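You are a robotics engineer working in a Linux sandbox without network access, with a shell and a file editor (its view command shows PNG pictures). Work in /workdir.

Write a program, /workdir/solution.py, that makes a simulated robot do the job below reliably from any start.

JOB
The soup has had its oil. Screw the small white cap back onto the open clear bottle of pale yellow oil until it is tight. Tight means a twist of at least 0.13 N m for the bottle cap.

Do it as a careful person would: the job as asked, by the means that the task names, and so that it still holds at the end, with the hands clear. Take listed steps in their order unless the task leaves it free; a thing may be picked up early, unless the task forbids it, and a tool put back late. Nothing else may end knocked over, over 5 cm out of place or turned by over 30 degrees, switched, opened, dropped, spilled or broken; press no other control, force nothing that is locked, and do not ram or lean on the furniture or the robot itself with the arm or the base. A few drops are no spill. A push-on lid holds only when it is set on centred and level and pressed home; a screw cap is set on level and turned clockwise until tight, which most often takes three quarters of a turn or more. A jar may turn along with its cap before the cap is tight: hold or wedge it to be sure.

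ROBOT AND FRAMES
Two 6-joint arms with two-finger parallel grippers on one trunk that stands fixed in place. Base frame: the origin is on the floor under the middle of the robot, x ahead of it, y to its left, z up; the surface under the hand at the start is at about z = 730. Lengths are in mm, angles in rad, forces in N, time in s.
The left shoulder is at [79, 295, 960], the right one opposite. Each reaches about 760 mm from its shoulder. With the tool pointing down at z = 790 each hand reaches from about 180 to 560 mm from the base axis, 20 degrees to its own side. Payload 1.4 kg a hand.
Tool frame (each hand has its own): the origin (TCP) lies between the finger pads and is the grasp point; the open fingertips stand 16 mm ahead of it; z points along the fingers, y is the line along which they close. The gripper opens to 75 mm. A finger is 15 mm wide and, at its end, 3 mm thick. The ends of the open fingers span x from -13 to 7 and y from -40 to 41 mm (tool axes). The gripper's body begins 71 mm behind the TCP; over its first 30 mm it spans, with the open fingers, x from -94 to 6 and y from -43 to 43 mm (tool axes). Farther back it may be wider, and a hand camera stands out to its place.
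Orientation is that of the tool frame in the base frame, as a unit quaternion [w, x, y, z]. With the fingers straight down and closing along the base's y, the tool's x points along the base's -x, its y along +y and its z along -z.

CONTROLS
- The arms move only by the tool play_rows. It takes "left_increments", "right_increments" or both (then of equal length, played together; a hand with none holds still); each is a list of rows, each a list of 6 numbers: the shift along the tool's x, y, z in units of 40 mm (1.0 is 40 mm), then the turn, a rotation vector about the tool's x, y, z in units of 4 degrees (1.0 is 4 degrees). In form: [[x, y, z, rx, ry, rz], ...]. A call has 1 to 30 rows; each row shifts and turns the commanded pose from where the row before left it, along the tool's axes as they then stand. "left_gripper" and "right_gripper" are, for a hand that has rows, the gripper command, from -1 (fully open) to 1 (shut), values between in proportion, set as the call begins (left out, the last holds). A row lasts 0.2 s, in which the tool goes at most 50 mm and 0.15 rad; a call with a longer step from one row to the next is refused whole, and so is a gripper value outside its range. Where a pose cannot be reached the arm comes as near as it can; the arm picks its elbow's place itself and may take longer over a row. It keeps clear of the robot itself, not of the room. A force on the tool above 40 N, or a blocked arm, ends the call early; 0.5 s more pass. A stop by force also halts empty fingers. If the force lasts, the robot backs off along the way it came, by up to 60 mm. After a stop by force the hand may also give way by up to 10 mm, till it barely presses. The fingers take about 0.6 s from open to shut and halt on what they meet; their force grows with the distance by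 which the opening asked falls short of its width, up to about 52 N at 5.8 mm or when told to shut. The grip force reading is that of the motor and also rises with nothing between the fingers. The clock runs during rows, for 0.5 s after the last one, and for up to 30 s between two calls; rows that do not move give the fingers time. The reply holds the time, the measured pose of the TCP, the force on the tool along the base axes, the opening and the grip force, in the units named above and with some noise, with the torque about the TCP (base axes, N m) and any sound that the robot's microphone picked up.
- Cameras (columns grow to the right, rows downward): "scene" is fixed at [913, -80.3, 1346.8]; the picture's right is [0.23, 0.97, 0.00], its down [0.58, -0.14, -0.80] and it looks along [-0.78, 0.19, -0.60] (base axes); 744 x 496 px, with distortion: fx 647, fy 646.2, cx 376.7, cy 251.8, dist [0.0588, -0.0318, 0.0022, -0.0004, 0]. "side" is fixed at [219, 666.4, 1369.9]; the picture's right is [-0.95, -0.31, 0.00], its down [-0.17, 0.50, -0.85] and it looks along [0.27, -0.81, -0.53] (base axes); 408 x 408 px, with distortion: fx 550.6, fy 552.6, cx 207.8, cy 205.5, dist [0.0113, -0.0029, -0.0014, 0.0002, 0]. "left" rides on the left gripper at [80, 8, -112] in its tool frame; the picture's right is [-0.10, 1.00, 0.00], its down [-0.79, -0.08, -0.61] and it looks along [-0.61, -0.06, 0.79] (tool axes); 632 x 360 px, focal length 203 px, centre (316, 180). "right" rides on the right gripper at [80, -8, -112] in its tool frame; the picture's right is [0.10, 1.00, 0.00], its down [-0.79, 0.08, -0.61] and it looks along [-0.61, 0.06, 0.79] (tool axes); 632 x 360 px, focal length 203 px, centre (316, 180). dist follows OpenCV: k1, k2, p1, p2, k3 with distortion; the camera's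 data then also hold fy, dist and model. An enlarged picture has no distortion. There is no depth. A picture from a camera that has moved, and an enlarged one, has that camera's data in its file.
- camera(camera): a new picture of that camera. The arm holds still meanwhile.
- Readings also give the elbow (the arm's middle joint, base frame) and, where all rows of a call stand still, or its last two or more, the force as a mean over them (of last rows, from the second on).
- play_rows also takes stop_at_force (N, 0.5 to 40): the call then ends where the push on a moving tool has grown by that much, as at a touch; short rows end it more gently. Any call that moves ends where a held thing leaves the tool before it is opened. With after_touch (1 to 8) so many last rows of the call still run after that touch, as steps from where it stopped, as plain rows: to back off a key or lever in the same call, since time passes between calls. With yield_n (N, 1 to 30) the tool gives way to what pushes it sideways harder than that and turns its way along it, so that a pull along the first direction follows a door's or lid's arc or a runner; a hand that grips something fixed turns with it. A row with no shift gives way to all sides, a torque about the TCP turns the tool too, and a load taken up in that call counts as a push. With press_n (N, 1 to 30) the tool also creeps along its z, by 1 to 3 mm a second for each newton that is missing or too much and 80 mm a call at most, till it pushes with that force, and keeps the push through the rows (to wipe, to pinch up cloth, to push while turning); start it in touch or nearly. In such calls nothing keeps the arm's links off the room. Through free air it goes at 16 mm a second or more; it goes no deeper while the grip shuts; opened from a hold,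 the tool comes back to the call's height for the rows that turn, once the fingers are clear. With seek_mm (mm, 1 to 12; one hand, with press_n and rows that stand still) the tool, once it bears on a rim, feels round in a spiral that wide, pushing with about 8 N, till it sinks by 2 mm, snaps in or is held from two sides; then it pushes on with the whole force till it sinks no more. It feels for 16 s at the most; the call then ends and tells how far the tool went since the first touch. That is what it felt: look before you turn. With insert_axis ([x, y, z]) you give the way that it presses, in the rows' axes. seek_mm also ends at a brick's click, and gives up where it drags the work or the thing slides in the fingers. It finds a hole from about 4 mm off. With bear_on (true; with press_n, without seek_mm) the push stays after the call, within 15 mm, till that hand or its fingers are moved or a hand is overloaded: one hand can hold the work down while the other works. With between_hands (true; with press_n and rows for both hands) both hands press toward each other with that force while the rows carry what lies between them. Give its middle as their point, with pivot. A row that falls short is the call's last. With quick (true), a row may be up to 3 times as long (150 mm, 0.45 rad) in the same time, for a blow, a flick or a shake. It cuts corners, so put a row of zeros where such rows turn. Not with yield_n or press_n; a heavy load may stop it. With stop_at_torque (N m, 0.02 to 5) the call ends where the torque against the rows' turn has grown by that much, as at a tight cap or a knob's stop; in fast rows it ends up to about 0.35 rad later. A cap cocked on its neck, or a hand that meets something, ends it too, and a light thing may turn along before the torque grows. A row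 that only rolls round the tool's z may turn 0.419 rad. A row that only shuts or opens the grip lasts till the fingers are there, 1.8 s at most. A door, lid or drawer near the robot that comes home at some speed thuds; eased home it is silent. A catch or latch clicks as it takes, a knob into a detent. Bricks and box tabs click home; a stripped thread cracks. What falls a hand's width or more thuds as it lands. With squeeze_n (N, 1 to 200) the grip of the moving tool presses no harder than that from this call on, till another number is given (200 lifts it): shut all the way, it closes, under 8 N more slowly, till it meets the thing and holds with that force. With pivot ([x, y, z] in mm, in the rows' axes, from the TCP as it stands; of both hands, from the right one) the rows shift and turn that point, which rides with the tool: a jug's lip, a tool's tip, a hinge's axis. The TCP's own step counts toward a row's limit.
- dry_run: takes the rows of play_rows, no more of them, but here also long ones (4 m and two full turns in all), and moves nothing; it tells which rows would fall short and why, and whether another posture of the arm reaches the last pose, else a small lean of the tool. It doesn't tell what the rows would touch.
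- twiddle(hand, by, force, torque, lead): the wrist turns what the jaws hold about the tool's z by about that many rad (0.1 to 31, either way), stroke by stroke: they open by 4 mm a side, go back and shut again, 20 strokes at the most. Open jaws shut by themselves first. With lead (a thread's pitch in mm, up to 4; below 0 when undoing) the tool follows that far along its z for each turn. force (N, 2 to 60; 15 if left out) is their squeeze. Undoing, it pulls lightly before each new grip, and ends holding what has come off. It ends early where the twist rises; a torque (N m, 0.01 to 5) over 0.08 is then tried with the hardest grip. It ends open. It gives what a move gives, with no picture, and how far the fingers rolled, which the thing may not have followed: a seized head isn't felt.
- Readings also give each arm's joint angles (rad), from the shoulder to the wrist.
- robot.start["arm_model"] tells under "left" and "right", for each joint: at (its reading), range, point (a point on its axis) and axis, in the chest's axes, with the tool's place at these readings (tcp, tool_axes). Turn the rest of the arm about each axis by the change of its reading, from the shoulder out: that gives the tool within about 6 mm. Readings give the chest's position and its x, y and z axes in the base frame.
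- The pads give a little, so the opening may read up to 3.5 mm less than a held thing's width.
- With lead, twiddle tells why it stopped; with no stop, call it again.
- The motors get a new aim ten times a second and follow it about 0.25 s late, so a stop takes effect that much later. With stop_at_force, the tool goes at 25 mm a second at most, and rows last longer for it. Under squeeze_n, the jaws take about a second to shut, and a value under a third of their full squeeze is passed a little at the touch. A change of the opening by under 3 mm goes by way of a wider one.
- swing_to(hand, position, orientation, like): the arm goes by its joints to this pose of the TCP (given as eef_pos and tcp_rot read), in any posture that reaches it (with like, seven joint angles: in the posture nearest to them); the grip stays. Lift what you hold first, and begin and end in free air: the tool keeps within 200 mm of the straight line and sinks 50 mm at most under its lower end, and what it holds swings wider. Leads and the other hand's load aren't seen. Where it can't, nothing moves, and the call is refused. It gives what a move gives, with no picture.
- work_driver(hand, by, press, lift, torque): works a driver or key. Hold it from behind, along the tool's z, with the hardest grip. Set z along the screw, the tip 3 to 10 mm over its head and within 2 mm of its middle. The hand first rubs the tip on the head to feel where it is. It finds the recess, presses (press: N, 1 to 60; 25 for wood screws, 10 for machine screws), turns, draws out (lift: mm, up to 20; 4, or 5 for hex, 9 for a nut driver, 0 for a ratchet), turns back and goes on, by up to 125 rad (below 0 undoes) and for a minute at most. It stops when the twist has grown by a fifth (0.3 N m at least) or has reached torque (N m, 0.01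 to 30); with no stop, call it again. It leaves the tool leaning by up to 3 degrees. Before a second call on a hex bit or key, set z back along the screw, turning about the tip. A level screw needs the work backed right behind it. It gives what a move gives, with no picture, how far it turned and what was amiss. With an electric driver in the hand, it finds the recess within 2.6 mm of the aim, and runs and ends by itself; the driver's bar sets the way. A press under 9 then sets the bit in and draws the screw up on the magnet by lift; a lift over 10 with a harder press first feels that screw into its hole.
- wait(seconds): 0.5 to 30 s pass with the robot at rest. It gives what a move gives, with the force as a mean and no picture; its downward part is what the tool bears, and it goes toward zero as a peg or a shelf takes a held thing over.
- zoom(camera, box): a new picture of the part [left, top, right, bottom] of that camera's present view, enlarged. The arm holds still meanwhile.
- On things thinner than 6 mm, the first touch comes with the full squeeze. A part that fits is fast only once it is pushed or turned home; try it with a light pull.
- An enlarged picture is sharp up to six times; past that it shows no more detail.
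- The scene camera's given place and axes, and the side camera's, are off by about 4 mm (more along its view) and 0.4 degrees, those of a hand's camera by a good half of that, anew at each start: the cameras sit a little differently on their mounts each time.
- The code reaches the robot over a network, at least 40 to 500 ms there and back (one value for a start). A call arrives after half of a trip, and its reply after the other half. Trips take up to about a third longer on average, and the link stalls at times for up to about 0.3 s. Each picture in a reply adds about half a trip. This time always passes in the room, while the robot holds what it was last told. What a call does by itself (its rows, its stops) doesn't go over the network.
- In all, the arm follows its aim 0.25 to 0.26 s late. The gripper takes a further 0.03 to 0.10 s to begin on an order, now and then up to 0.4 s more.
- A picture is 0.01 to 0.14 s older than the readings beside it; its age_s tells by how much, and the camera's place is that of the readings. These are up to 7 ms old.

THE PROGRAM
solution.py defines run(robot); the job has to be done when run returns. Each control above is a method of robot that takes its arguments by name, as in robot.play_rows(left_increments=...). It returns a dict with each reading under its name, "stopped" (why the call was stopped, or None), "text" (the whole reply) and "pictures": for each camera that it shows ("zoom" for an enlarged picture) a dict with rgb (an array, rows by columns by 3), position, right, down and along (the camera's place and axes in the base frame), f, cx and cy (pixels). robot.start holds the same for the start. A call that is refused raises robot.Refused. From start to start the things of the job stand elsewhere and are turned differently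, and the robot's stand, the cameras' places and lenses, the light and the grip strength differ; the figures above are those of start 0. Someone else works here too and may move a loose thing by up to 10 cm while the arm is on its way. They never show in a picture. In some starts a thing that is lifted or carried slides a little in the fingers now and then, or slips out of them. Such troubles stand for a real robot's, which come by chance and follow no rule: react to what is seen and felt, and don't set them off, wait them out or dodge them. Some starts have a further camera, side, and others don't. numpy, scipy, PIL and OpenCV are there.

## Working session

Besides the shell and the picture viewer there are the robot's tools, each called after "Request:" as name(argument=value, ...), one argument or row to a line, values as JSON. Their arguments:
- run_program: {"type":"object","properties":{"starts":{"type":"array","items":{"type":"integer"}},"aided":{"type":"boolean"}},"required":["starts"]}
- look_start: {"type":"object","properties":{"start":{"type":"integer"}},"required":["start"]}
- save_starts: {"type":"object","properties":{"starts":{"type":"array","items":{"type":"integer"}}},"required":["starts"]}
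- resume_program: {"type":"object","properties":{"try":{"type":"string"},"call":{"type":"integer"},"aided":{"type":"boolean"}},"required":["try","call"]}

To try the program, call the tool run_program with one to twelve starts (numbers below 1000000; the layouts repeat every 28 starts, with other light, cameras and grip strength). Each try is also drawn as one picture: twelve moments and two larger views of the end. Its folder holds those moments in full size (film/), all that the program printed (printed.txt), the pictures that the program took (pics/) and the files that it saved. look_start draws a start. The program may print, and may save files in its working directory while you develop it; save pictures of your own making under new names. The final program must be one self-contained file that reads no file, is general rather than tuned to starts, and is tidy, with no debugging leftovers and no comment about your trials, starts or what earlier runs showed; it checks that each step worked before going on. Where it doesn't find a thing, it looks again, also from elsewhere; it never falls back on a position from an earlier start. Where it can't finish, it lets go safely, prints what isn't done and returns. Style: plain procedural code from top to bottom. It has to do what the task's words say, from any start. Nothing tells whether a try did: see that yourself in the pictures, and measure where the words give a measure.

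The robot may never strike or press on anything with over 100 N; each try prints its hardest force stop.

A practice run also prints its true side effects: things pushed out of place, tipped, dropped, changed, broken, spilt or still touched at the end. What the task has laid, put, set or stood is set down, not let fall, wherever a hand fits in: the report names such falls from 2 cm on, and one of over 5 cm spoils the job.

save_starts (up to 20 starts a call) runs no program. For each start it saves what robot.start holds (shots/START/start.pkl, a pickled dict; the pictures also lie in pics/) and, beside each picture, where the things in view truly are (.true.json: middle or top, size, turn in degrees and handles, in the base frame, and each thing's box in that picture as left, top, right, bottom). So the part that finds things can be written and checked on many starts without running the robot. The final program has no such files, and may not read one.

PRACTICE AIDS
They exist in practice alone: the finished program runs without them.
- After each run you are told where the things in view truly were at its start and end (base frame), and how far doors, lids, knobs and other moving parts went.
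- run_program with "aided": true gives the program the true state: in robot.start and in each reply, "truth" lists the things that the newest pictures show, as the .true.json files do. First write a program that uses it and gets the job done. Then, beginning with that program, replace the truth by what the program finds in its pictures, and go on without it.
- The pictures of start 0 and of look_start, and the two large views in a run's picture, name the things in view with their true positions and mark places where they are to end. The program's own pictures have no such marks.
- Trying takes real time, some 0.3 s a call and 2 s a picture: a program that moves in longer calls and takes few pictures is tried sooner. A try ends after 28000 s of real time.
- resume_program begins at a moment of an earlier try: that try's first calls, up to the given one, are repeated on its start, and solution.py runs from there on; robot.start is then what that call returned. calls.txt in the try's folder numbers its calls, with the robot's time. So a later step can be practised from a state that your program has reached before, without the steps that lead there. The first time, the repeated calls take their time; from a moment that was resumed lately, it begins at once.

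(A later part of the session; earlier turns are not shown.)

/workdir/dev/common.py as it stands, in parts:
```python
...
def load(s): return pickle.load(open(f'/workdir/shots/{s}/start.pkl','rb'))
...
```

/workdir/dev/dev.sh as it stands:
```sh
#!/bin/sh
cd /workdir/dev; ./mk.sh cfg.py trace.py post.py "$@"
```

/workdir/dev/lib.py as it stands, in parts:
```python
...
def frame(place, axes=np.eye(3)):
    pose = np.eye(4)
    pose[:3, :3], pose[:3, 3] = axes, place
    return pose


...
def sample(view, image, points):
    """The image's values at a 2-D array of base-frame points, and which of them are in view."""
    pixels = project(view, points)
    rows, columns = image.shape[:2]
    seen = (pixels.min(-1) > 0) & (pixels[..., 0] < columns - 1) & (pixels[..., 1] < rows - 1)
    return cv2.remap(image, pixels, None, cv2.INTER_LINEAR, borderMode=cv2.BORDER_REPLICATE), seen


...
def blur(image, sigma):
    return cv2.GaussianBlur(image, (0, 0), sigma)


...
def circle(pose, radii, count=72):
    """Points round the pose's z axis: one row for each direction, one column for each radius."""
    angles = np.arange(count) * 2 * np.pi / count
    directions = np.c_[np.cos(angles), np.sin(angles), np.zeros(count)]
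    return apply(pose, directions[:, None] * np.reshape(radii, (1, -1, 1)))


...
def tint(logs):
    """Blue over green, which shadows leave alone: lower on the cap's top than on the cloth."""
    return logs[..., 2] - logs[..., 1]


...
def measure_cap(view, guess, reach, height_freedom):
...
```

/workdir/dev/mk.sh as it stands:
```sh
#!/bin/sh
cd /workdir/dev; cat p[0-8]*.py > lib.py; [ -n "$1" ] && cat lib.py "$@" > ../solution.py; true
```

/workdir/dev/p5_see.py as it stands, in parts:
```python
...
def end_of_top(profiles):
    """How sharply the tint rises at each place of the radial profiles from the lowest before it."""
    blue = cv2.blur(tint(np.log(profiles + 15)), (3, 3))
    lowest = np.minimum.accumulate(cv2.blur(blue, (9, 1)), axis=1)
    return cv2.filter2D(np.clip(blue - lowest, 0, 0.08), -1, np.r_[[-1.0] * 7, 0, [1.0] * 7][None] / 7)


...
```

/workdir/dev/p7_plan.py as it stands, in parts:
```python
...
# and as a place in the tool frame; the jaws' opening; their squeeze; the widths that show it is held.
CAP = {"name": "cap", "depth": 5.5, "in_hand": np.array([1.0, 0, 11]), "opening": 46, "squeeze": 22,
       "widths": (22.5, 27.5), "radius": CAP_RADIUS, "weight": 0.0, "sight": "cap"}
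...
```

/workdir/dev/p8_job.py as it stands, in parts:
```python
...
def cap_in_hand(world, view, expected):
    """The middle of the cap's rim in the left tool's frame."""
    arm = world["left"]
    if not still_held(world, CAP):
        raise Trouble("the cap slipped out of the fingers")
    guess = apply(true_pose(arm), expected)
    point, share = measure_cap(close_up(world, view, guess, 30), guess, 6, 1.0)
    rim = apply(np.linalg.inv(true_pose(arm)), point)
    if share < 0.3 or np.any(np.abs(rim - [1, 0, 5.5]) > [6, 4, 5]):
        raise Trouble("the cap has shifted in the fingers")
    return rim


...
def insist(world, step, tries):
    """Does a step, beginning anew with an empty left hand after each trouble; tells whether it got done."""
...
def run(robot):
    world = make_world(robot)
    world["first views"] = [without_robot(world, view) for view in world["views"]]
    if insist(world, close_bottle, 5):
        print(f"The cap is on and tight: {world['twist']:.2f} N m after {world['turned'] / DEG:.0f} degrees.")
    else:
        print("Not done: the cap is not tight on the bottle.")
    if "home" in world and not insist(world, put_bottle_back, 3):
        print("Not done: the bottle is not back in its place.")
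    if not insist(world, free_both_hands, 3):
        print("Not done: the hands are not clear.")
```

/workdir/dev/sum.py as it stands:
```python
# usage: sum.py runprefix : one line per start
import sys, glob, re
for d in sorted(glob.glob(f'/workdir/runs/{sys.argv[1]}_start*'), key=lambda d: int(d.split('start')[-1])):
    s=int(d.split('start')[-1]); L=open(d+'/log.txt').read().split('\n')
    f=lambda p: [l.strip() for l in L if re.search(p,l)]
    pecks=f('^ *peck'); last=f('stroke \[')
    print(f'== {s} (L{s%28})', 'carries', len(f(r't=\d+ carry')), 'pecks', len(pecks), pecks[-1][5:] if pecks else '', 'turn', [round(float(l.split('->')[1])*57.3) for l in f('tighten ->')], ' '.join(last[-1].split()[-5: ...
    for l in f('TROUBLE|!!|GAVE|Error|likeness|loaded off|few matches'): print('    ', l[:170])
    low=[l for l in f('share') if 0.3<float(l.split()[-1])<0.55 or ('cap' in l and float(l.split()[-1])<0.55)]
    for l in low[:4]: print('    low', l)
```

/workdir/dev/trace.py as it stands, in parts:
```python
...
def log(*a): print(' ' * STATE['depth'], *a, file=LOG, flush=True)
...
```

View /workdir/v/a.png

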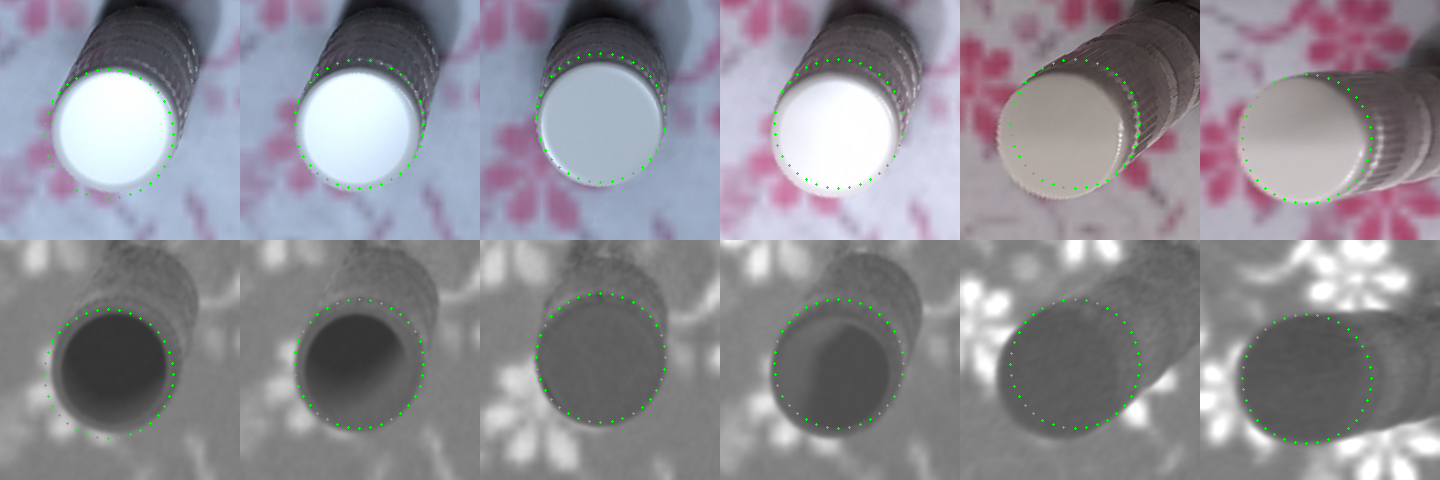

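```bash
cd /workdir/dev; cat > t34.py <<'EOF'
import glob,re,pickle,sys,numpy as np
from multiprocessing import Pool
import lib
from lib import *
np.set_printoptions(precision=1, suppress=True, linewidth=220)
old=lib.end_of_top
def new(profiles):
    blue = cv2.blur(tint(np.log(profiles + 15)), (3, 3))
    burnt = profiles[..., 2] > 250
    lowest = np.minimum.accumulate(cv2.blur(blue, (9, 1)) + burnt, axis=1)
    return cv2.filter2D(np.clip(blue - lowest, 0, 0.08), -1, np.r_[[-1.0] * 7, 0, [1.0] * 7][None] / 7)
def one(d):
    R=[]
    try: V=pickle.load(open(d+'/views.pkl','rb'))
    except Exception: return R
    for t,v in V:
        if re.fullmatch(r'\d+cap',t) and 'guess' in v:
            g=v['guess']
            top=sample(v,v['rgb'].astype(np.float32),circle(frame(v['found']),[3,6,9,12,15]))[0]
            if (top[...,2]>250).mean()<0.02: continue
            lib.end_of_top=old; p,s=measure_cap(v,g,15,.7)
            lib.end_of_top=new; q,r=measure_cap(v,g,15,.7)
            R.append(f"{d.split('/')[-1]} {t} {s:.2f} {r:.2f} {p-g} {q-g}")
    return R
if __name__=='__main__':
    R=sum(Pool(2).map(one,sorted(glob.glob('/workdir/runs/0[3-9]*_start*'))),[])
    print('\n'.join(R))
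EOF
time python3 t34.py 2>&1 | cut -c1-220 | head -120
```

```text
032_start238 37cap 0.89 0.89 [ 0.6 -0.4  0.2] [ 0.7 -0.4  0.2]
032_start296 18cap 0.83 0.83 [ 0.1 -0.5  0.3] [ 0.1 -0.5  0.3]
035_start24 18cap 0.86 0.86 [ 0.2 -0.1  0.5] [ 0.2 -0.1  0.5]
036_start572095 10cap 0.88 0.88 [-2.1  1.4  0.2] [-2.1  1.4  0.1]
036_start572095 18cap 0.82 0.81 [-0.7  0.2  0.5] [-0.8  0.2  0.6]
036_start679412 40cap 0.96 0.96 [-1.4  1.1  0.5] [-1.4  1.1  0.5]
036_start679412 50cap 0.47 0.47 [ 0.8 -1.1 -0.2] [ 0.8 -1.1 -0.2]
036_start679412 115cap 0.74 0.72 [ 0.5 -0.8 -0.2] [ 0.5 -0.8 -0.2]
036_start681135 99cap 0.82 0.82 [-0.1 -1.1  0.3] [-0.1 -1.1  0.3]
036_start681135 166cap 0.81 0.88 [-0.2 -0.1 -0.6] [-0.2 -0.1 -0.6]
036_start681135 174cap 0.51 0.42 [-1.7  2.6  0.1] [-1.7  2.5  0.1]
047_start26178 10cap 0.97 0.97 [-0.5  1.1  0.2] [-0.5  1.1  0.3]
047_start26178 38cap 0.93 0.93 [-0.4 -0.7  0.2] [-0.4 -0.7  0.2]
047_start505537 43cap 0.99 0.99 [-1.4  0.5  0.1] [-1.4  0.5  0.1]
047_start505537 73cap 0.83 0.94 [ 0.7 -0.5 -0.1] [ 0.6 -0.2  0.2]
047_start777738 40cap 0.88 0.88 [-0.5  0.1  0.5] [-0.5  0.1  0.5]
048_start28000 71cap 0.99 0.99 [-1.2  1.   0.4] [-1.2  1.   0.4]
048_start28001 10cap 0.86 0.86 [1.2 1.  0.2] [1.2 1.  0.2]
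048_start28001 18cap 0.86 0.86 [ 1.8 -0.3  0.3] [ 1.8 -0.3  0.3]
048_start28001 48cap 0.83 0.83 [ 1.3 -0.3  0.2] [ 1.3 -0.3  0.2]
048_start28005 59cap 0.97 0.97 [-0.   0.5  0.3] [-0.   0.5  0.3]
048_start28011 69cap 0.86 0.86 [-0.3  0.2  0.3] [-0.3  0.2  0.3]
048_start28019 309cap 0.00 0.00 [-31.9 -31.9  -0. ] [-31.9 -31.9  -0. ]
048_start28019 313cap 0.10 0.10 [ -3.  -15.2  -0. ] [ -3.  -15.2  -0. ]
048_start28019 345cap 0.00 0.00 [-31.9 -31.9  -0. ] [-31.9 -31.9  -0. ]
048_start28019 349cap 0.12 0.12 [ -1.2 -14.5  -0. ] [ -1.2 -14.5  -0. ]
048_start28020 189cap 0.82 0.82 [ 1.  -1.1 -0.2] [ 1.  -1.1 -0.2]
049_start122822 10cap 0.99 0.99 [-0.2  0.7  0.2] [-0.2  0.7  0.2]
049_start122822 18cap 0.86 0.86 [1.7 0.3 0.4] [1.7 0.2 0.4]
049_start184132 10cap 0.99 0.99 [1.1 1.5 0.7] [1.1 1.5 0.7]
049_start228493 10cap 0.89 0.89 [-1.   1.7  0.3] [-1.   1.7  0.3]
049_start230995 10cap 0.96 0.96 [-0.1  0.3  0.3] [-0.   0.3  0.5]
049_start230995 63cap 0.90 0.90 [-0.9  0.1 -0.4] [-0.9  0.1 -0.2]
049_start550539 18cap 0.92 0.92 [ 0.8 -0.3  0.8] [ 0.7 -0.2  1. ]
049_start669451 10cap 0.90 0.90 [-2.1  1.7  0.3] [-2.1  1.7  0.2]
049_start697748 18cap 0.32 0.56 [ 2.8 -2.3 -0.4] [ 3.2 -1.2 -0.8]
049_start697748 37cap 0.51 0.86 [ 2.2 -0.1 -0.4] [ 1.2 -0.1  0.1]
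049_start697748 63cap 0.32 0.90 [ 3.4 -1.5 -0.5] [ 1.1 -0.1 -0.1]
049_start697748 82cap 0.50 0.83 [ 0.8 -0.1  0. ] [ 0.8 -0.1 -0.2]
real	0m12.522s
user	0m21.126s
sys	0m0.688s
```

```bash
cd /workdir/dev; cat > t35.py <<'EOF'
import glob,re,pickle,sys,numpy as np
import lib
from lib import *
np.set_printoptions(precision=1, suppress=True, linewidth=220)
def mk(kind):
  def new(profiles):
    blue = cv2.blur(tint(np.log(profiles + 15)), (3, 3))
    b=profiles[...,2]
    burnt = {0:b>250,1:b>243,2:cv2.blur((b>250).astype(np.float32),(9,1)),3:np.clip(b-235,0,20)/100}[kind]
    lowest = np.minimum.accumulate(cv2.blur(blue, (9, 1)) + burnt, axis=1)
    return cv2.filter2D(np.clip(blue - lowest, 0, 0.08), -1, np.r_[[-1.0] * 7, 0, [1.0] * 7][None] / 7)
  return new
for run,tags in (('049_start697748',('18cap','37cap','63cap','82cap')),('036_start681135',('166cap','174cap')),('036_start679412',('50cap','115cap')),('047_start505537',('73cap',)),('036_start572095',('10cap','18cap')),('049_start550539',('18cap',))):
    V=dict(pickle.load(open(f'/workdir/runs/{run}/views.pkl','rb')))
    for t in tags:
        v=V[t]; g=v['guess']; s=''
        for k in range(4):
            lib.end_of_top=mk(k); q,r=measure_cap(v,g,15,.7); s+=f' | {r:.2f} {q-g}'
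        print(run[9:],t,s)
EOF
python3 t35.py
```

```text
697748 18cap  | 0.56 [ 3.2 -1.2 -0.8] | 0.89 [ 0.3 -0.6  0.3] | 0.89 [ 0.3 -0.6  0.2] | 0.89 [ 0.3 -0.6  0.2]
697748 37cap  | 0.86 [ 1.2 -0.1  0.1] | 0.86 [ 1.2 -0.1  0. ] | 0.86 [ 1.2 -0.1  0. ] | 0.86 [ 1.2 -0.1  0. ]
697748 63cap  | 0.90 [ 1.1 -0.1 -0.1] | 0.99 [ 1.  -0.2 -0. ] | 1.00 [ 0.8 -0.2  0.2] | 1.00 [ 0.9 -0.2  0.2]
697748 82cap  | 0.83 [ 0.8 -0.1 -0.2] | 0.90 [ 0.8 -0.2 -0.1] | 0.88 [ 0.7 -0.2 -0. ] | 0.92 [ 0.7 -0.2 -0.1]
681135 166cap  | 0.88 [-0.2 -0.1 -0.6] | 0.88 [-0.2 -0.1 -0.6] | 0.88 [-0.1 -0.1 -0.6] | 0.79 [-0.1 -0.2 -0.4]
681135 174cap  | 0.42 [-1.7  2.5  0.1] | 0.39 [-1.7  2.5  0.1] | 0.40 [-1.7  2.5  0.2] | 0.38 [-1.7  2.5  0. ]
679412 50cap  | 0.47 [ 0.8 -1.1 -0.2] | 0.47 [ 0.8 -1.1 -0.2] | 0.47 [ 0.8 -1.1 -0.2] | 0.47 [ 0.8 -1.1 -0.2]
679412 115cap  | 0.72 [ 0.5 -0.8 -0.2] | 0.75 [ 0.5 -0.8 -0.2] | 0.75 [ 0.5 -0.8 -0.2] | 0.75 [ 0.6 -0.7 -0.3]
505537 73cap  | 0.94 [ 0.6 -0.2  0.2] | 0.94 [ 0.6 -0.2  0.3] | 0.94 [ 0.6 -0.2  0.3] | 0.94 [ 0.6 -0.2  0.3]
572095 10cap  | 0.88 [-2.1  1.4  0.1] | 0.88 [-2.1  1.4  0.2] | 0.88 [-2.1  1.4  0.2] | 0.88 [-2.1  1.4  0.2]
572095 18cap  | 0.81 [-0.8  0.2  0.6] | 0.79 [-0.7  0.2  0.5] | 0.82 [-0.7  0.2  0.5] | 0.82 [-0.7  0.2  0.5]
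550539 18cap  | 0.92 [ 0.7 -0.2  1. ] | 0.92 [ 0.7 -0.2  1.1] | 0.92 [ 0.6 -0.2  1.1] | 0.86 [ 0.8 -0.3  1. ]
```

```bash
cd /workdir/dev; python3 - <<'EOF'
import re
def sub(f,a,b):
    s=open(f).read(); assert s.count(a)==1,(f,a,s.count(a)); open(f,'w').write(s.replace(a,b))
sub('p5_see.py','''    lowest = np.minimum.accumulate(cv2.blur(blue, (9, 1)), axis=1)
''','''    burnt_out = profiles[..., 2] > 243
    lowest = np.minimum.accumulate(cv2.blur(blue, (9, 1)) + burnt_out, axis=1)
''')
sub('p7_plan.py','np.array([1.0, 0, 11])','np.array([0.5, 0, 11])')
sub('p8_job.py','rim - [1, 0, 5.5]','rim - [0.5, 0, 5.5]')
sub('p8_job.py','insist(world, close_bottle, 5)','insist(world, close_bottle, 8)')
EOF
./dev.sh; python3 -c "
import random
random.seed(2026)
print([28*random.randrange(20,30000)+l for l in (1,3,6,8,13,14,15,16)])"
```

```text
[109845, 293667, 461614, 470156, 594369, 789614, 94739, 811736]
```

Request:
run_program(
  starts=[697748,238,76,613357,109845,293667,461614,470156,594369,789614,94739,811736],
)

```text
start 697748: the program ran to its end; ended at 360 s after 157 calls; force stops 0; side effects: none; picture: runs/052_start697748/film.png
truly, at the start (base frame, mm): almond oil bottle middle [355.0, -12.0, 802.0], turned -74.0 degrees; marrow piece middle [461.0, -141.0, 825.0], turned 90.0 degrees; green pepper piece middle [489.0, -102.0, 824.0], turned 90.0 degrees; bottle cap middle [452.0, -256.0, 867.0], turned 87.0 degrees; tomato piece middle [484.0, -145.0, 821.0], turned 90.0 degrees; marrow piece middle [500.0, -123.0, 823.0], turned 90.0 degrees; cabbage piece middle [505.0, -74.0, 825.0], turned 90.0 degrees; cabbage piece middle [518.0, -100.0, 825.0], turned 90.0 degrees; marrow piece middle [498.0, -181.0, 824.0], turned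 90.0 degrees; onion piece middle [521.0, -55.0, 823.0], turned 90.0 degrees; onion piece middle [528.0, -80.0, 823.0], turned 90.0 degrees; tomato piece middle [528.0, -143.0, 820.0], turned 90.0 degrees; marrow piece middle [536.0, -110.0, 825.0], turned 90.0 degrees; olive oil bottle middle [452.0, -256.0, 804.0], turned 87.0 degrees; marrow piece middle [516.0, -201.0, 825.0], turned 90.0 degrees; onion piece middle [526.0, -178.0, 823.0], turned 90.0 degrees
truly, at the end (base frame, mm): almond oil bottle middle [356.0, -12.0, 802.0], turned -75.0 degrees; bottle cap middle [356.0, -12.0, 870.0], turned -113.0 degrees; green pepper piece middle [489.0, -102.0, 824.0], turned 90.0 degrees; cabbage piece middle [505.0, -74.0, 825.0], turned 90.0 degrees; marrow piece middle [461.0, -141.0, 825.0], turned 90.0 degrees; onion piece middle [521.0, -55.0, 823.0], turned 90.0 degrees; salt shaker middle [410.0, 420.0, 774.0], turned 100.0 degrees; marrow piece middle [500.0, -123.0, 823.0], turned 90.0 degrees; cabbage piece middle [518.0, -100.0, 825.0], turned 90.0 degrees; tomato piece middle [484.0, -145.0, 821.0], turned 90.0 degrees; onion piece middle [528.0, -80.0, 823.0], turned 90.0 degrees; green pepper piece middle [520.0, -114.0, 825.0], turned 90.0 degrees; marrow piece middle [536.0, -110.0, 825.0], turned 90.0 degrees; marrow piece middle [558.0, -42.0, 825.0], turned 90.0 degrees; pumpkin piece middle [556.0, -62.0, 822.0], turned 90.0 degrees; tomato piece middle [551.0, -90.0, 822.0], turned 90.0 degrees
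The cap is on and tight: 0.31 N m after 279 degrees.

start 238: the program ran to its end; ended at 253 s after 132 calls; force stops 0; side effects: none; picture: runs/052_start238/film.png
truly, at the start (base frame, mm): almond oil bottle middle [394.0, 61.0, 802.0], turned -158.0 degrees; marrow piece middle [461.0, -141.0, 825.0], turned 90.0 degrees; green pepper piece middle [489.0, -102.0, 824.0], turned 90.0 degrees; cabbage piece middle [505.0, -74.0, 825.0], turned 90.0 degrees; tomato piece middle [484.0, -145.0, 821.0], turned 90.0 degrees; marrow piece middle [500.0, -123.0, 823.0], turned 90.0 degrees; onion piece middle [521.0, -55.0, 823.0], turned 90.0 degrees; cabbage piece middle [518.0, -100.0, 825.0], turned 90.0 degrees; green pepper piece middle [520.0, -114.0, 825.0], turned 90.0 degrees; onion piece middle [528.0, -80.0, 823.0], turned 90.0 degrees; bottle cap middle [452.0, -256.0, 867.0], turned 87.0 degrees; marrow piece middle [498.0, -181.0, 824.0], turned 90.0 degrees; marrow piece middle [536.0, -110.0, 825.0], turned 90.0 degrees; tomato piece middle [528.0, -143.0, 820.0], turned 90.0 degrees; marrow piece middle [558.0, -42.0, 825.0], turned 90.0 degrees; tomato piece middle [551.0, -90.0, 822.0], turned 90.0 degrees
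truly, at the end (base frame, mm): almond oil bottle middle [397.0, 62.0, 802.0], turned -151.0 degrees; bottle cap middle [397.0, 62.0, 870.0], turned -89.0 degrees; cabbage piece middle [505.0, -74.0, 825.0], turned 90.0 degrees; onion piece middle [521.0, -55.0, 823.0], turned 90.0 degrees; salt shaker middle [410.0, 420.0, 774.0], turned 100.0 degrees; green pepper piece middle [489.0, -102.0, 824.0], turned 90.0 degrees; onion piece middle [528.0, -80.0, 823.0], turned 90.0 degrees; marrow piece middle [558.0, -42.0, 825.0], turned 90.0 degrees; cabbage piece middle [518.0, -100.0, 825.0], turned 90.0 degrees; pumpkin piece middle [556.0, -62.0, 822.0], turned 90.0 degrees; marrow piece middle [461.0, -141.0, 825.0], turned 90.0 degrees; marrow piece middle [500.0, -123.0, 823.0], turned 90.0 degrees; green pepper piece middle [520.0, -114.0, 825.0], turned 90.0 degrees; tomato piece middle [551.0, -90.0, 822.0], turned 90.0 degrees; marrow piece middle [536.0, -110.0, 825.0], turned 90.0 degrees; tomato piece middle [484.0, -145.0, 821.0], turned 90.0 degrees
The cap is on and tight: 0.42 N m after 276 degrees.

start 76: the program ran to its end; ended at 253 s after 120 calls; force stops 0; side effects: none; picture: runs/052_start76/film.png
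truly, at the start (base frame, mm): almond oil bottle middle [371.0, 105.0, 802.0], turned -148.0 degrees; bottle cap middle [354.0, 410.0, 738.0], turned 135.0 degrees; marrow piece middle [460.0, 259.0, 825.0], turned 135.0 degrees; onion piece middle [443.0, 224.0, 823.0], turned 135.0 degrees; pumpkin piece middle [472.0, 243.0, 822.0], turned 135.0 degrees; cabbage piece middle [445.0, 199.0, 825.0], turned 135.0 degrees; onion piece middle [466.0, 211.0, 823.0], turned 135.0 degrees; marrow piece middle [509.0, 267.0, 824.0], turned 135.0 degrees; tomato piece middle [489.0, 220.0, 822.0], turned 135.0 degrees; cabbage piece middle [472.0, 189.0, 825.0], turned 135.0 degrees; green pepper piece middle [454.0, 168.0, 824.0], turned 135.0 degrees; salt shaker middle [28.0, 481.0, 774.0], turned 145.0 degrees; marrow piece middle [518.0, 249.0, 823.0], turned 135.0 degrees; marrow piece middle [492.0, 195.0, 825.0], turned 135.0 degrees; marrow piece middle [476.0, 161.0, 823.0], turned 135.0 degrees; marrow piece middle [547.0, 254.0, 824.0], turned 135.0 degrees
truly, at the end (base frame, mm): almond oil bottle middle [373.0, 107.0, 802.0], turned -129.0 degrees; bottle cap middle [373.0, 107.0, 870.0], turned -71.0 degrees; marrow piece middle [460.0, 259.0, 825.0], turned 135.0 degrees; onion piece middle [443.0, 224.0, 823.0], turned 135.0 degrees; marrow piece middle [461.0, 120.0, 825.0], turned 135.0 degrees; pumpkin piece middle [472.0, 243.0, 822.0], turned 135.0 degrees; green pepper piece middle [454.0, 168.0, 824.0], turned 135.0 degrees; cabbage piece middle [445.0, 199.0, 825.0], turned 135.0 degrees; onion piece middle [466.0, 211.0, 823.0], turned 135.0 degrees; tomato piece middle [480.0, 134.0, 821.0], turned 135.0 degrees; marrow piece middle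 [509.0, 267.0, 824.0], turned 135.0 degrees; marrow piece middle [476.0, 161.0, 823.0], turned 135.0 degrees; bottle cap middle [536.0, 33.0, 867.0], turned 132.0 degrees; tomato piece middle [489.0, 220.0, 822.0], turned 135.0 degrees; cabbage piece middle [472.0, 189.0, 825.0], turned 135.0 degrees; marrow piece middle [518.0, 249.0, 823.0], turned 135.0 degrees
The cap is on and tight: 0.37 N m after 281 degrees.

start 613357: the program ran to its end; ended at 308 s after 145 calls; force stops 0; side effects: none; picture: runs/052_start613357/film.png
truly, at the start (base frame, mm): almond oil bottle middle [466.0, 131.0, 802.0], turned -33.0 degrees; marrow piece middle [411.0, -141.0, 825.0], turned 90.0 degrees; green pepper piece middle [439.0, -102.0, 824.0], turned 90.0 degrees; cabbage piece middle [455.0, -74.0, 825.0], turned 90.0 degrees; tomato piece middle [434.0, -145.0, 821.0], turned 90.0 degrees; marrow piece middle [450.0, -123.0, 823.0], turned 90.0 degrees; onion piece middle [471.0, -55.0, 823.0], turned 90.0 degrees; cabbage piece middle [468.0, -100.0, 825.0], turned 90.0 degrees; onion piece middle [478.0, -80.0, 823.0], turned 90.0 degrees; bottle cap middle [402.0, -256.0, 867.0], turned 87.0 degrees; marrow piece middle [486.0, -110.0, 825.0], turned 90.0 degrees; marrow piece middle [448.0, -181.0, 824.0], turned 90.0 degrees; salt shaker middle [360.0, 420.0, 774.0], turned 100.0 degrees; marrow piece middle [508.0, -42.0, 825.0], turned 90.0 degrees; tomato piece middle [478.0, -143.0, 820.0], turned 90.0 degrees; pumpkin piece middle [506.0, -62.0, 822.0], turned 90.0 degrees
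truly, at the end (base frame, mm): almond oil bottle middle [471.0, 135.0, 802.0], turned -54.0 degrees; bottle cap middle [471.0, 135.0, 870.0], turned -133.0 degrees; salt shaker middle [360.0, 420.0, 774.0], turned 100.0 degrees; marrow piece middle [508.0, -42.0, 825.0], turned 90.0 degrees; onion piece middle [471.0, -55.0, 823.0], turned 90.0 degrees; pumpkin piece middle [506.0, -62.0, 822.0], turned 90.0 degrees; cabbage piece middle [455.0, -74.0, 825.0], turned 90.0 degrees; onion piece middle [478.0, -80.0, 823.0], turned 90.0 degrees; marrow piece middle [548.0, -71.0, 824.0], turned 90.0 degrees; tomato piece middle [501.0, -90.0, 822.0], turned 90.0 degrees; cabbage piece middle [468.0, -100.0, 825.0], turned 90.0 degrees; green pepper piece middle [439.0, -102.0, 824.0], turned 90.0 degrees; marrow piece middle [543.0, -90.0, 823.0], turned 90.0 degrees; pepper shaker middle [350.0, 500.0, 774.0], turned 70.0 degrees; marrow piece middle [486.0, -110.0, 825.0], turned 90.0 degrees; marrow piece middle [450.0, -123.0, 823.0], turned 90.0 degrees
The cap is on and tight: 0.30 N m after 282 degrees.

start 109845: the program ran to its end; ended at 273 s after 145 calls; force stops 0; side effects: none; picture: runs/052_start109845/film.png
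truly, at the start (base frame, mm): almond oil bottle middle [394.0, 6.0, 802.0], turned -35.0 degrees; marrow piece middle [461.0, -191.0, 825.0], turned 90.0 degrees; green pepper piece middle [489.0, -152.0, 824.0], turned 90.0 degrees; cabbage piece middle [505.0, -124.0, 825.0], turned 90.0 degrees; tomato piece middle [484.0, -195.0, 821.0], turned 90.0 degrees; marrow piece middle [500.0, -173.0, 823.0], turned 90.0 degrees; onion piece middle [521.0, -105.0, 823.0], turned 90.0 degrees; cabbage piece middle [518.0, -150.0, 825.0], turned 90.0 degrees; onion piece middle [528.0, -130.0, 823.0], turned 90.0 degrees; bottle cap middle [452.0, -306.0, 867.0], turned 87.0 degrees; marrow piece middle [498.0, -231.0, 824.0], turned 90.0 degrees; marrow piece middle [536.0, -160.0, 825.0], turned 90.0 degrees; marrow piece middle [558.0, -92.0, 825.0], turned 90.0 degrees; tomato piece middle [528.0, -193.0, 820.0], turned 90.0 degrees; pumpkin piece middle [556.0, -112.0, 822.0], turned 90.0 degrees; tomato piece middle [551.0, -140.0, 822.0], turned 90.0 degrees
truly, at the end (base frame, mm): almond oil bottle middle [393.0, 7.0, 802.0], turned -35.0 degrees; bottle cap middle [393.0, 7.0, 870.0], turned -42.0 degrees; salt shaker middle [410.0, 370.0, 774.0], turned 100.0 degrees; cabbage piece middle [505.0, -124.0, 825.0], turned 90.0 degrees; onion piece middle [521.0, -105.0, 823.0], turned 90.0 degrees; onion piece middle [504.0, -136.0, 825.0], turned 90.0 degrees; green pepper piece middle [489.0, -152.0, 824.0], turned 90.0 degrees; onion piece middle [528.0, -130.0, 823.0], turned 90.0 degrees; marrow piece middle [558.0, -92.0, 825.0], turned 90.0 degrees; pepper shaker middle [400.0, 450.0, 774.0], turned 70.0 degrees; cabbage piece middle [518.0, -150.0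, 825.0], turned 90.0 degrees; marrow piece middle [461.0, -191.0, 825.0], turned 90.0 degrees; pumpkin piece middle [556.0, -112.0, 822.0], turned 90.0 degrees; marrow piece middle [500.0, -173.0, 823.0], turned 90.0 degrees; tomato piece middle [551.0, -140.0, 822.0], turned 90.0 degrees; marrow piece middle [536.0, -160.0, 825.0], turned 90.0 degrees
The cap is on and tight: 0.39 N m after 281 degrees.

start 293667: the program ran to its end; ended at 288 s after 151 calls; force stops 0; side effects: none; picture: runs/052_start293667/film.png
truly, at the start (base frame, mm): almond oil bottle middle [379.0, -23.0, 802.0], turned -97.0 degrees; marrow piece middle [461.0, -191.0, 825.0], turned 90.0 degrees; green pepper piece middle [489.0, -152.0, 824.0], turned 90.0 degrees; bottle cap middle [453.0, -305.0, 867.0], turned 87.0 degrees; tomato piece middle [484.0, -194.0, 821.0], turned 90.0 degrees; green pepper piece middle [477.0, -222.0, 825.0], turned 90.0 degrees; onion piece middle [504.0, -136.0, 825.0], turned 90.0 degrees; marrow piece middle [500.0, -173.0, 823.0], turned 90.0 degrees; cabbage piece middle [505.0, -124.0, 825.0], turned 90.0 degrees; cabbage piece middle [518.0, -150.0, 825.0], turned 90.0 degrees; marrow piece middle [498.0, -231.0, 824.0], turned 90.0 degrees; green pepper piece middle [520.0, -164.0, 825.0], turned 90.0 degrees; onion piece middle [521.0, -105.0, 823.0], turned 90.0 degrees; onion piece middle [528.0, -130.0, 823.0], turned 90.0 degrees; marrow piece middle [536.0, -160.0, 825.0], turned 90.0 degrees; tomato piece middle [528.0, -192.0, 820.0], turned 90.0 degrees
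truly, at the end (base frame, mm): almond oil bottle middle [380.0, -24.0, 802.0], turned -97.0 degrees; bottle cap middle [380.0, -24.0, 870.0], turned -71.0 degrees; salt shaker middle [410.0, 370.0, 774.0], turned 100.0 degrees; cabbage piece middle [505.0, -124.0, 825.0], turned 90.0 degrees; onion piece middle [504.0, -136.0, 825.0], turned 90.0 degrees; green pepper piece middle [489.0, -152.0, 824.0], turned 90.0 degrees; onion piece middle [521.0, -105.0, 823.0], turned 90.0 degrees; marrow piece middle [461.0, -191.0, 825.0], turned 90.0 degrees; onion piece middle [528.0, -130.0, 823.0], turned 90.0 degrees; cabbage piece middle [518.0, -150.0, 825.0], turned 90.0 degrees; marrow piece middle [500.0, -173.0, 823.0], turned 90.0 degrees; marrow piece middle [558.0, -92.0, 825.0], turned 90.0 degrees; green pepper piece middle [520.0, -164.0, 825.0], turned 90.0 degrees; pepper shaker middle [400.0, 450.0, 774.0], turned 70.0 degrees; tomato piece middle [484.0, -194.0, 821.0], turned 90.0 degrees; pumpkin piece middle [556.0, -112.0, 822.0], turned 90.0 degrees
The cap is on and tight: 0.42 N m after 279 degrees.

start 461614: the program ran to its end; ended at 344 s after 191 calls; force stops 0; side effects: none; picture: runs/052_start461614/film.png
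truly, at the start (base frame, mm): almond oil bottle middle [474.0, 31.0, 802.0], turned 103.0 degrees; marrow piece middle [461.0, -191.0, 825.0], turned 90.0 degrees; green pepper piece middle [489.0, -152.0, 824.0], turned 90.0 degrees; cabbage piece middle [505.0, -124.0, 825.0], turned 90.0 degrees; tomato piece middle [484.0, -195.0, 821.0], turned 90.0 degrees; marrow piece middle [500.0, -173.0, 823.0], turned 90.0 degrees; onion piece middle [521.0, -105.0, 823.0], turned 90.0 degrees; cabbage piece middle [518.0, -150.0, 825.0], turned 90.0 degrees; onion piece middle [528.0, -130.0, 823.0], turned 90.0 degrees; green pepper piece middle [520.0, -164.0, 825.0], turned 90.0 degrees; bottle cap middle [452.0, -306.0, 867.0], turned 87.0 degrees; marrow piece middle [498.0, -231.0, 824.0], turned 90.0 degrees; salt shaker middle [410.0, 370.0, 774.0], turned 100.0 degrees; marrow piece middle [536.0, -160.0, 825.0], turned 90.0 degrees; tomato piece middle [528.0, -193.0, 820.0], turned 90.0 degrees; marrow piece middle [558.0, -92.0, 825.0], turned 90.0 degrees
truly, at the end (base frame, mm): almond oil bottle middle [474.0, 32.0, 802.0], turned 103.0 degrees; bottle cap middle [452.0, -306.0, 867.0], turned 87.0 degrees; salt shaker middle [410.0, 370.0, 774.0], turned 100.0 degrees; olive oil bottle middle [452.0, -306.0, 804.0], turned 87.0 degrees; pepper shaker middle [400.0, 450.0, 774.0], turned 70.0 degrees; marrow piece middle [461.0, -191.0, 825.0], turned 90.0 degrees; marrow piece middle [498.0, -231.0, 824.0], turned 90.0 degrees; marrow piece middle [516.0, -251.0, 825.0], turned 90.0 degrees; tomato piece middle [484.0, -195.0, 821.0], turned 90.0 degrees; onion piece middle [526.0, -228.0, 823.0], turned 90.0 degrees; marrow piece middle [500.0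, -173.0, 823.0], turned 90.0 degrees; marrow piece middle [550.0, -246.0, 822.0], turned 90.0 degrees; green pepper piece middle [489.0, -152.0, 824.0], turned 90.0 degrees; cabbage piece middle [555.0, -228.0, 826.0], turned 90.0 degrees; tomato piece middle [528.0, -193.0, 820.0], turned 90.0 degrees; cabbage piece middle [556.0, -221.0, 826.0], turned 90.0 degrees
The cap is on and tight: 0.47 N m after 278 degrees.

start 470156: the program ran to its end; ended at 274 s after 148 calls; force stops 0; side effects: none; picture: runs/052_start470156/film.png
truly, at the start (base frame, mm): almond oil bottle middle [334.0, 5.0, 802.0], turned -162.0 degrees; green pepper piece middle [439.0, -202.0, 824.0], turned 90.0 degrees; cabbage piece middle [456.0, -174.0, 825.0], turned 90.0 degrees; marrow piece middle [411.0, -241.0, 825.0], turned 90.0 degrees; onion piece middle [471.0, -155.0, 823.0], turned 90.0 degrees; cabbage piece middle [468.0, -200.0, 825.0], turned 90.0 degrees; marrow piece middle [450.0, -223.0, 823.0], turned 90.0 degrees; tomato piece middle [434.0, -244.0, 821.0], turned 90.0 degrees; onion piece middle [478.0, -180.0, 823.0], turned 90.0 degrees; green pepper piece middle [470.0, -214.0, 825.0], turned 90.0 degrees; marrow piece middle [486.0, -210.0, 825.0], turned 90.0 degrees; marrow piece middle [508.0, -142.0, 825.0], turned 90.0 degrees; pumpkin piece middle [506.0, -162.0, 822.0], turned 90.0 degrees; tomato piece middle [501.0, -190.0, 822.0], turned 90.0 degrees; marrow piece middle [448.0, -281.0, 824.0], turned 90.0 degrees; tomato piece middle [478.0, -242.0, 820.0], turned 90.0 degrees
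truly, at the end (base frame, mm): almond oil bottle middle [333.0, 12.0, 802.0], turned 172.0 degrees; bottle cap middle [333.0, 12.0, 870.0], turned -99.0 degrees; salt shaker middle [360.0, 320.0, 774.0], turned 100.0 degrees; pepper shaker middle [350.0, 400.0, 774.0], turned 70.0 degrees; onion piece middle [471.0, -155.0, 823.0], turned 90.0 degrees; cabbage piece middle [456.0, -174.0, 825.0], turned 90.0 degrees; soup bowl middle [515.0, 375.0, 758.0], turned 160.0 degrees; marrow piece middle [508.0, -142.0, 825.0], turned 90.0 degrees; green pepper piece middle [439.0, -202.0, 824.0], turned 90.0 degrees; onion piece middle [478.0, -180.0, 823.0], turned 90.0 degrees; cabbage piece middle [468.0, -200.0, 825.0], turned 90.0 degrees; pumpkin piece middle [506.0, -162.0, 822.0], turned 90.0 degrees; marrow piece middle [411.0, -241.0, 825.0], turned 90.0 degrees; marrow piece middle [450.0, -223.0, 823.0], turned 90.0 degrees; green pepper piece middle [470.0, -214.0, 825.0], turned 90.0 degrees; tomato piece middle [501.0, -190.0, 822.0], turned 90.0 degrees
The cap is on and tight: 0.35 N m after 288 degrees.

start 594369: the program ran to its end; ended at 268 s after 136 calls; force stops 0; side effects: none; picture: runs/052_start594369/film.png
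truly, at the start (base frame, mm): almond oil bottle middle [451.0, 98.0, 802.0], turned -149.0 degrees; marrow piece middle [461.0, -191.0, 825.0], turned 90.0 degrees; green pepper piece middle [489.0, -152.0, 824.0], turned 90.0 degrees; cabbage piece middle [505.0, -124.0, 825.0], turned 90.0 degrees; onion piece middle [504.0, -136.0, 825.0], turned 90.0 degrees; onion piece middle [521.0, -105.0, 823.0], turned 90.0 degrees; tomato piece middle [484.0, -195.0, 821.0], turned 90.0 degrees; marrow piece middle [500.0, -173.0, 823.0], turned 90.0 degrees; salt shaker middle [410.0, 370.0, 774.0], turned 100.0 degrees; cabbage piece middle [518.0, -150.0, 825.0], turned 90.0 degrees; onion piece middle [528.0, -130.0, 823.0], turned 90.0 degrees; green pepper piece middle [477.0, -222.0, 825.0], turned 90.0 degrees; green pepper piece middle [520.0, -164.0, 825.0], turned 90.0 degrees; marrow piece middle [558.0, -92.0, 825.0], turned 90.0 degrees; marrow piece middle [536.0, -160.0, 825.0], turned 90.0 degrees; pumpkin piece middle [556.0, -112.0, 822.0], turned 90.0 degrees
truly, at the end (base frame, mm): almond oil bottle middle [452.0, 96.0, 802.0], turned -148.0 degrees; bottle cap middle [452.0, 96.0, 870.0], turned -123.0 degrees; salt shaker middle [410.0, 370.0, 774.0], turned 100.0 degrees; pepper shaker middle [400.0, 450.0, 774.0], turned 70.0 degrees; onion piece middle [521.0, -105.0, 823.0], turned 90.0 degrees; marrow piece middle [558.0, -92.0, 825.0], turned 90.0 degrees; cabbage piece middle [505.0, -124.0, 825.0], turned 90.0 degrees; onion piece middle [504.0, -136.0, 825.0], turned 90.0 degrees; pumpkin piece middle [556.0, -112.0, 822.0], turned 90.0 degrees; onion piece middle [528.0, -130.0, 823.0], turned 90.0 degrees; green pepper piece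 middle [489.0, -152.0, 824.0], turned 90.0 degrees; cabbage piece middle [518.0, -150.0, 825.0], turned 90.0 degrees; tomato piece middle [551.0, -140.0, 822.0], turned 90.0 degrees; marrow piece middle [598.0, -121.0, 824.0], turned 90.0 degrees; green pepper piece middle [520.0, -164.0, 825.0], turned 90.0 degrees; marrow piece middle [536.0, -160.0, 825.0], turned 90.0 degrees
The cap is on and tight: 0.33 N m after 278 degrees.

start 789614: the program ran to its end; ended at 250 s after 136 calls; force stops 0; side effects: none; picture: runs/052_start789614/film.png
truly, at the start (base frame, mm): almond oil bottle middle [394.0, 61.0, 802.0], turned -158.0 degrees; green pepper piece middle [489.0, -102.0, 824.0], turned 90.0 degrees; tomato piece middle [484.0, -144.0, 821.0], turned 90.0 degrees; cabbage piece middle [505.0, -74.0, 825.0], turned 90.0 degrees; onion piece middle [504.0, -86.0, 825.0], turned 90.0 degrees; marrow piece middle [500.0, -123.0, 823.0], turned 90.0 degrees; bottle cap middle [453.0, -255.0, 867.0], turned 87.0 degrees; cabbage piece middle [518.0, -100.0, 825.0], turned 90.0 degrees; onion piece middle [521.0, -55.0, 823.0], turned 90.0 degrees; salt shaker middle [410.0, 420.0, 774.0], turned 100.0 degrees; onion piece middle [528.0, -80.0, 823.0], turned 90.0 degrees; marrow piece middle [498.0, -181.0, 824.0], turned 90.0 degrees; marrow piece middle [536.0, -110.0, 825.0], turned 90.0 degrees; tomato piece middle [528.0, -142.0, 820.0], turned 90.0 degrees; tomato piece middle [551.0, -90.0, 822.0], turned 90.0 degrees; onion piece middle [526.0, -178.0, 823.0], turned 90.0 degrees
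truly, at the end (base frame, mm): almond oil bottle middle [393.0, 61.0, 802.0], turned -158.0 degrees; bottle cap middle [393.0, 61.0, 870.0], turned -65.0 degrees; cabbage piece middle [505.0, -74.0, 825.0], turned 90.0 degrees; onion piece middle [521.0, -55.0, 823.0], turned 90.0 degrees; salt shaker middle [410.0, 420.0, 774.0], turned 100.0 degrees; onion piece middle [504.0, -86.0, 825.0], turned 90.0 degrees; green pepper piece middle [489.0, -102.0, 824.0], turned 90.0 degrees; onion piece middle [528.0, -80.0, 823.0], turned 90.0 degrees; marrow piece middle [558.0, -42.0, 825.0], turned 90.0 degrees; cabbage piece middle [518.0, -100.0, 825.0], turned 90.0 degrees; pumpkin piece middle [556.0, -62.0, 822.0], turned 90.0 degrees; marrow piece middle [500.0, -123.0, 823.0], turned 90.0 degrees; tomato piece middle [551.0, -90.0, 822.0], turned 90.0 degrees; marrow piece middle [536.0, -110.0, 825.0], turned 90.0 degrees; tomato piece middle [484.0, -144.0, 821.0], turned 90.0 degrees; pepper shaker middle [400.0, 500.0, 774.0], turned 70.0 degrees
The cap is on and tight: 0.44 N m after 278 degrees.

start 94739: the program ran to its end; ended at 391 s after 187 calls; force stops 0; side effects: none; picture: runs/052_start94739/film.png
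truly, at the start (base frame, mm): almond oil bottle middle [550.0, 93.0, 802.0], turned -41.0 degrees; marrow piece middle [511.0, -141.0, 825.0], turned 90.0 degrees; green pepper piece middle [539.0, -102.0, 824.0], turned 90.0 degrees; bottle cap middle [502.0, -256.0, 867.0], turned 87.0 degrees; green pepper piece middle [527.0, -172.0, 825.0], turned 90.0 degrees; tomato piece middle [534.0, -145.0, 821.0], turned 90.0 degrees; salt shaker middle [460.0, 420.0, 774.0], turned 100.0 degrees; onion piece middle [554.0, -86.0, 825.0], turned 90.0 degrees; cabbage piece middle [555.0, -74.0, 825.0], turned 90.0 degrees; marrow piece middle [550.0, -123.0, 823.0], turned 90.0 degrees; cabbage piece middle [568.0, -100.0, 825.0], turned 90.0 degrees; marrow piece middle [548.0, -181.0, 824.0], turned 90.0 degrees; green pepper piece middle [570.0, -114.0, 825.0], turned 90.0 degrees; onion piece middle [571.0, -55.0, 823.0], turned 90.0 degrees; onion piece middle [578.0, -80.0, 823.0], turned 90.0 degrees; olive oil bottle middle [502.0, -256.0, 804.0], turned 87.0 degrees
truly, at the end (base frame, mm): almond oil bottle middle [549.0, 95.0, 802.0], turned -44.0 degrees; bottle cap middle [502.0, -256.0, 867.0], turned 87.0 degrees; salt shaker middle [460.0, 420.0, 774.0], turned 100.0 degrees; olive oil bottle middle [502.0, -256.0, 804.0], turned 87.0 degrees; pepper shaker middle [450.0, 500.0, 774.0], turned 70.0 degrees; bottle cap middle [549.0, 95.0, 870.0], turned -78.0 degrees; green pepper piece middle [527.0, -172.0, 825.0], turned 90.0 degrees; marrow piece middle [511.0, -141.0, 825.0], turned 90.0 degrees; marrow piece middle [548.0, -181.0, 824.0], turned 90.0 degrees; marrow piece middle [566.0, -201.0, 825.0], turned 90.0 degrees; tomato piece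 middle [534.0, -145.0, 821.0], turned 90.0 degrees; onion piece middle [576.0, -178.0, 823.0], turned 90.0 degrees; marrow piece middle [550.0, -123.0, 823.0], turned 90.0 degrees; marrow piece middle [600.0, -196.0, 822.0], turned 90.0 degrees; green pepper piece middle [539.0, -102.0, 824.0], turned 90.0 degrees; tomato piece middle [578.0, -143.0, 820.0], turned 90.0 degrees
The cap is on and tight: 0.30 N m after 278 degrees.

start 811736: the program ran to its end; ended at 323 s after 153 calls; force stops 0; side effects: none; picture: runs/052_start811736/film.png
truly, at the start (base frame, mm): almond oil bottle middle [355.0, -12.0, 802.0], turned -74.0 degrees; marrow piece middle [461.0, -141.0, 825.0], turned 90.0 degrees; bottle cap middle [452.0, -256.0, 867.0], turned 87.0 degrees; green pepper piece middle [489.0, -102.0, 824.0], turned 90.0 degrees; tomato piece middle [484.0, -145.0, 821.0], turned 90.0 degrees; marrow piece middle [500.0, -123.0, 823.0], turned 90.0 degrees; cabbage piece middle [505.0, -74.0, 825.0], turned 90.0 degrees; marrow piece middle [498.0, -181.0, 824.0], turned 90.0 degrees; cabbage piece middle [518.0, -100.0, 825.0], turned 90.0 degrees; green pepper piece middle [520.0, -114.0, 825.0], turned 90.0 degrees; onion piece middle [521.0, -55.0, 823.0], turned 90.0 degrees; onion piece middle [528.0, -80.0, 823.0], turned 90.0 degrees; tomato piece middle [528.0, -143.0, 820.0], turned 90.0 degrees; marrow piece middle [536.0, -110.0, 825.0], turned 90.0 degrees; marrow piece middle [516.0, -201.0, 825.0], turned 90.0 degrees; onion piece middle [526.0, -178.0, 823.0], turned 90.0 degrees
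truly, at the end (base frame, mm): almond oil bottle middle [353.0, -12.0, 802.0], turned -74.0 degrees; bottle cap middle [353.0, -12.0, 870.0], turned -82.0 degrees; green pepper piece middle [489.0, -102.0, 824.0], turned 90.0 degrees; marrow piece middle [461.0, -141.0, 825.0], turned 90.0 degrees; cabbage piece middle [505.0, -74.0, 825.0], turned 90.0 degrees; salt shaker middle [410.0, 420.0, 774.0], turned 100.0 degrees; onion piece middle [521.0, -55.0, 823.0], turned 90.0 degrees; marrow piece middle [500.0, -123.0, 823.0], turned 90.0 degrees; cabbage piece middle [518.0, -100.0, 825.0], turned 90.0 degrees; tomato piece middle [484.0, -145.0, 821.0], turned 90.0 degrees; onion piece middle [528.0, -80.0, 823.0], turned 90.0 degrees; green pepper piece middle [520.0, -114.0, 825.0], turned 90.0 degrees; green pepper piece middle [477.0, -172.0, 825.0], turned 90.0 degrees; marrow piece middle [536.0, -110.0, 825.0], turned 90.0 degrees; marrow piece middle [558.0, -42.0, 825.0], turned 90.0 degrees; pumpkin piece middle [556.0, -62.0, 822.0], turned 90.0 degrees
The cap is on and tight: 0.35 N m after 279 degrees.
```

```bash
cd /workdir/dev; python3 sum.py 052 2>/dev/null
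```

```text
== 76 (L20) carries 0 pecks 2 [ -1.2   0.6 -10.3] F 7.5 turn [281] 27/15 31/28 30/17 33/29 45/29 end 120 252.7 real 2069
     few matches right 39
== 238 (L14) carries 1 pecks 2 [ -0.7   0.  -11.7] F 7.3 turn [276] 26/16 28/17 28/15 34/20 50/34 end 132 252.9 real 693
== 94739 (L15) carries 3 pecks 2 [ -0.3   0.  -11.4] F 4.8 turn [278] 24/12 33/13 30/15 27/14 39/29 end 187 391.0 real 923
     loaded off [-1.3  0.9 -5.3] w 20.5
     loaded off [-3.1  0.7 -4.3] w 24.3
== 109845 (L1) carries 1 pecks 2 [  0.4  -0.5 -11.1] F 6.3 turn [281] w 24.6 35.3 27/14 48/32 end 145 272.7 real 732
    low #72 cap [400.6   6.8 928. ] -> [-0.5  1.2  0.3] share 0.47
== 293667 (L3) carries 1 pecks 2 [-1.   0.5 -8.7] F 4.7 turn [279] 24.6 37.1 24/12 32/15 48/30 end 151 288.3 real 783
== 461614 (L6) carries 3 pecks 2 [ -0.9   0.3 -11.9] F 6.8 turn [278] 32/13 23/16 29/13 26/17 54/43 end 191 343.6 real 812
     loaded off [-1.4  0.3 -4.8] w 24.6
== 470156 (L8) carries 1 pecks 2 [-0.4 -1.6 -8.3] F 8.7 turn [288] 6.9] w 25.2 35.5 43/18 end 148 274.3 real 740
== 594369 (L13) carries 1 pecks 3 [  1.5  -0.2 -12.8] F 6.4 turn [278] 25/16 24/12 27/17 28/17 40/30 end 136 268.3 real 743
== 613357 (L17) carries 1 pecks 4 [  0.5  -0.6 -11.9] F 5.7 turn [282] 29/15 32/23 27/18 34/20 38/25 end 145 307.6 real 788
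== 697748 (L16) carries 1 pecks 14 [  0.2   0.3 -12.1] F 4.9 turn [279] 24.6 42.9 29/19 30/13 39/30 end 157 359.5 real 888
== 789614 (L14) carries 1 pecks 3 [  1.2  -0.7 -12.2] F 6.4 turn [278] 23/14 27/16 28/18 35/24 51/41 end 136 250.4 real 666
    low #66 cap [396.9  62.5 926.9] -> [ 1.1  0.6 -0.5] share 0.51
== 811736 (L16) carries 1 pecks 2 [ -1.9   0.8 -12. ] F 5.9 turn [279] 24.8 42.6 26/19 29/14 43/23 end 153 323.0 real 809
    low #77 cap [354.2 -11.8 926.8] -> [-0.4 -0.6 -0.1] share 0.49
```

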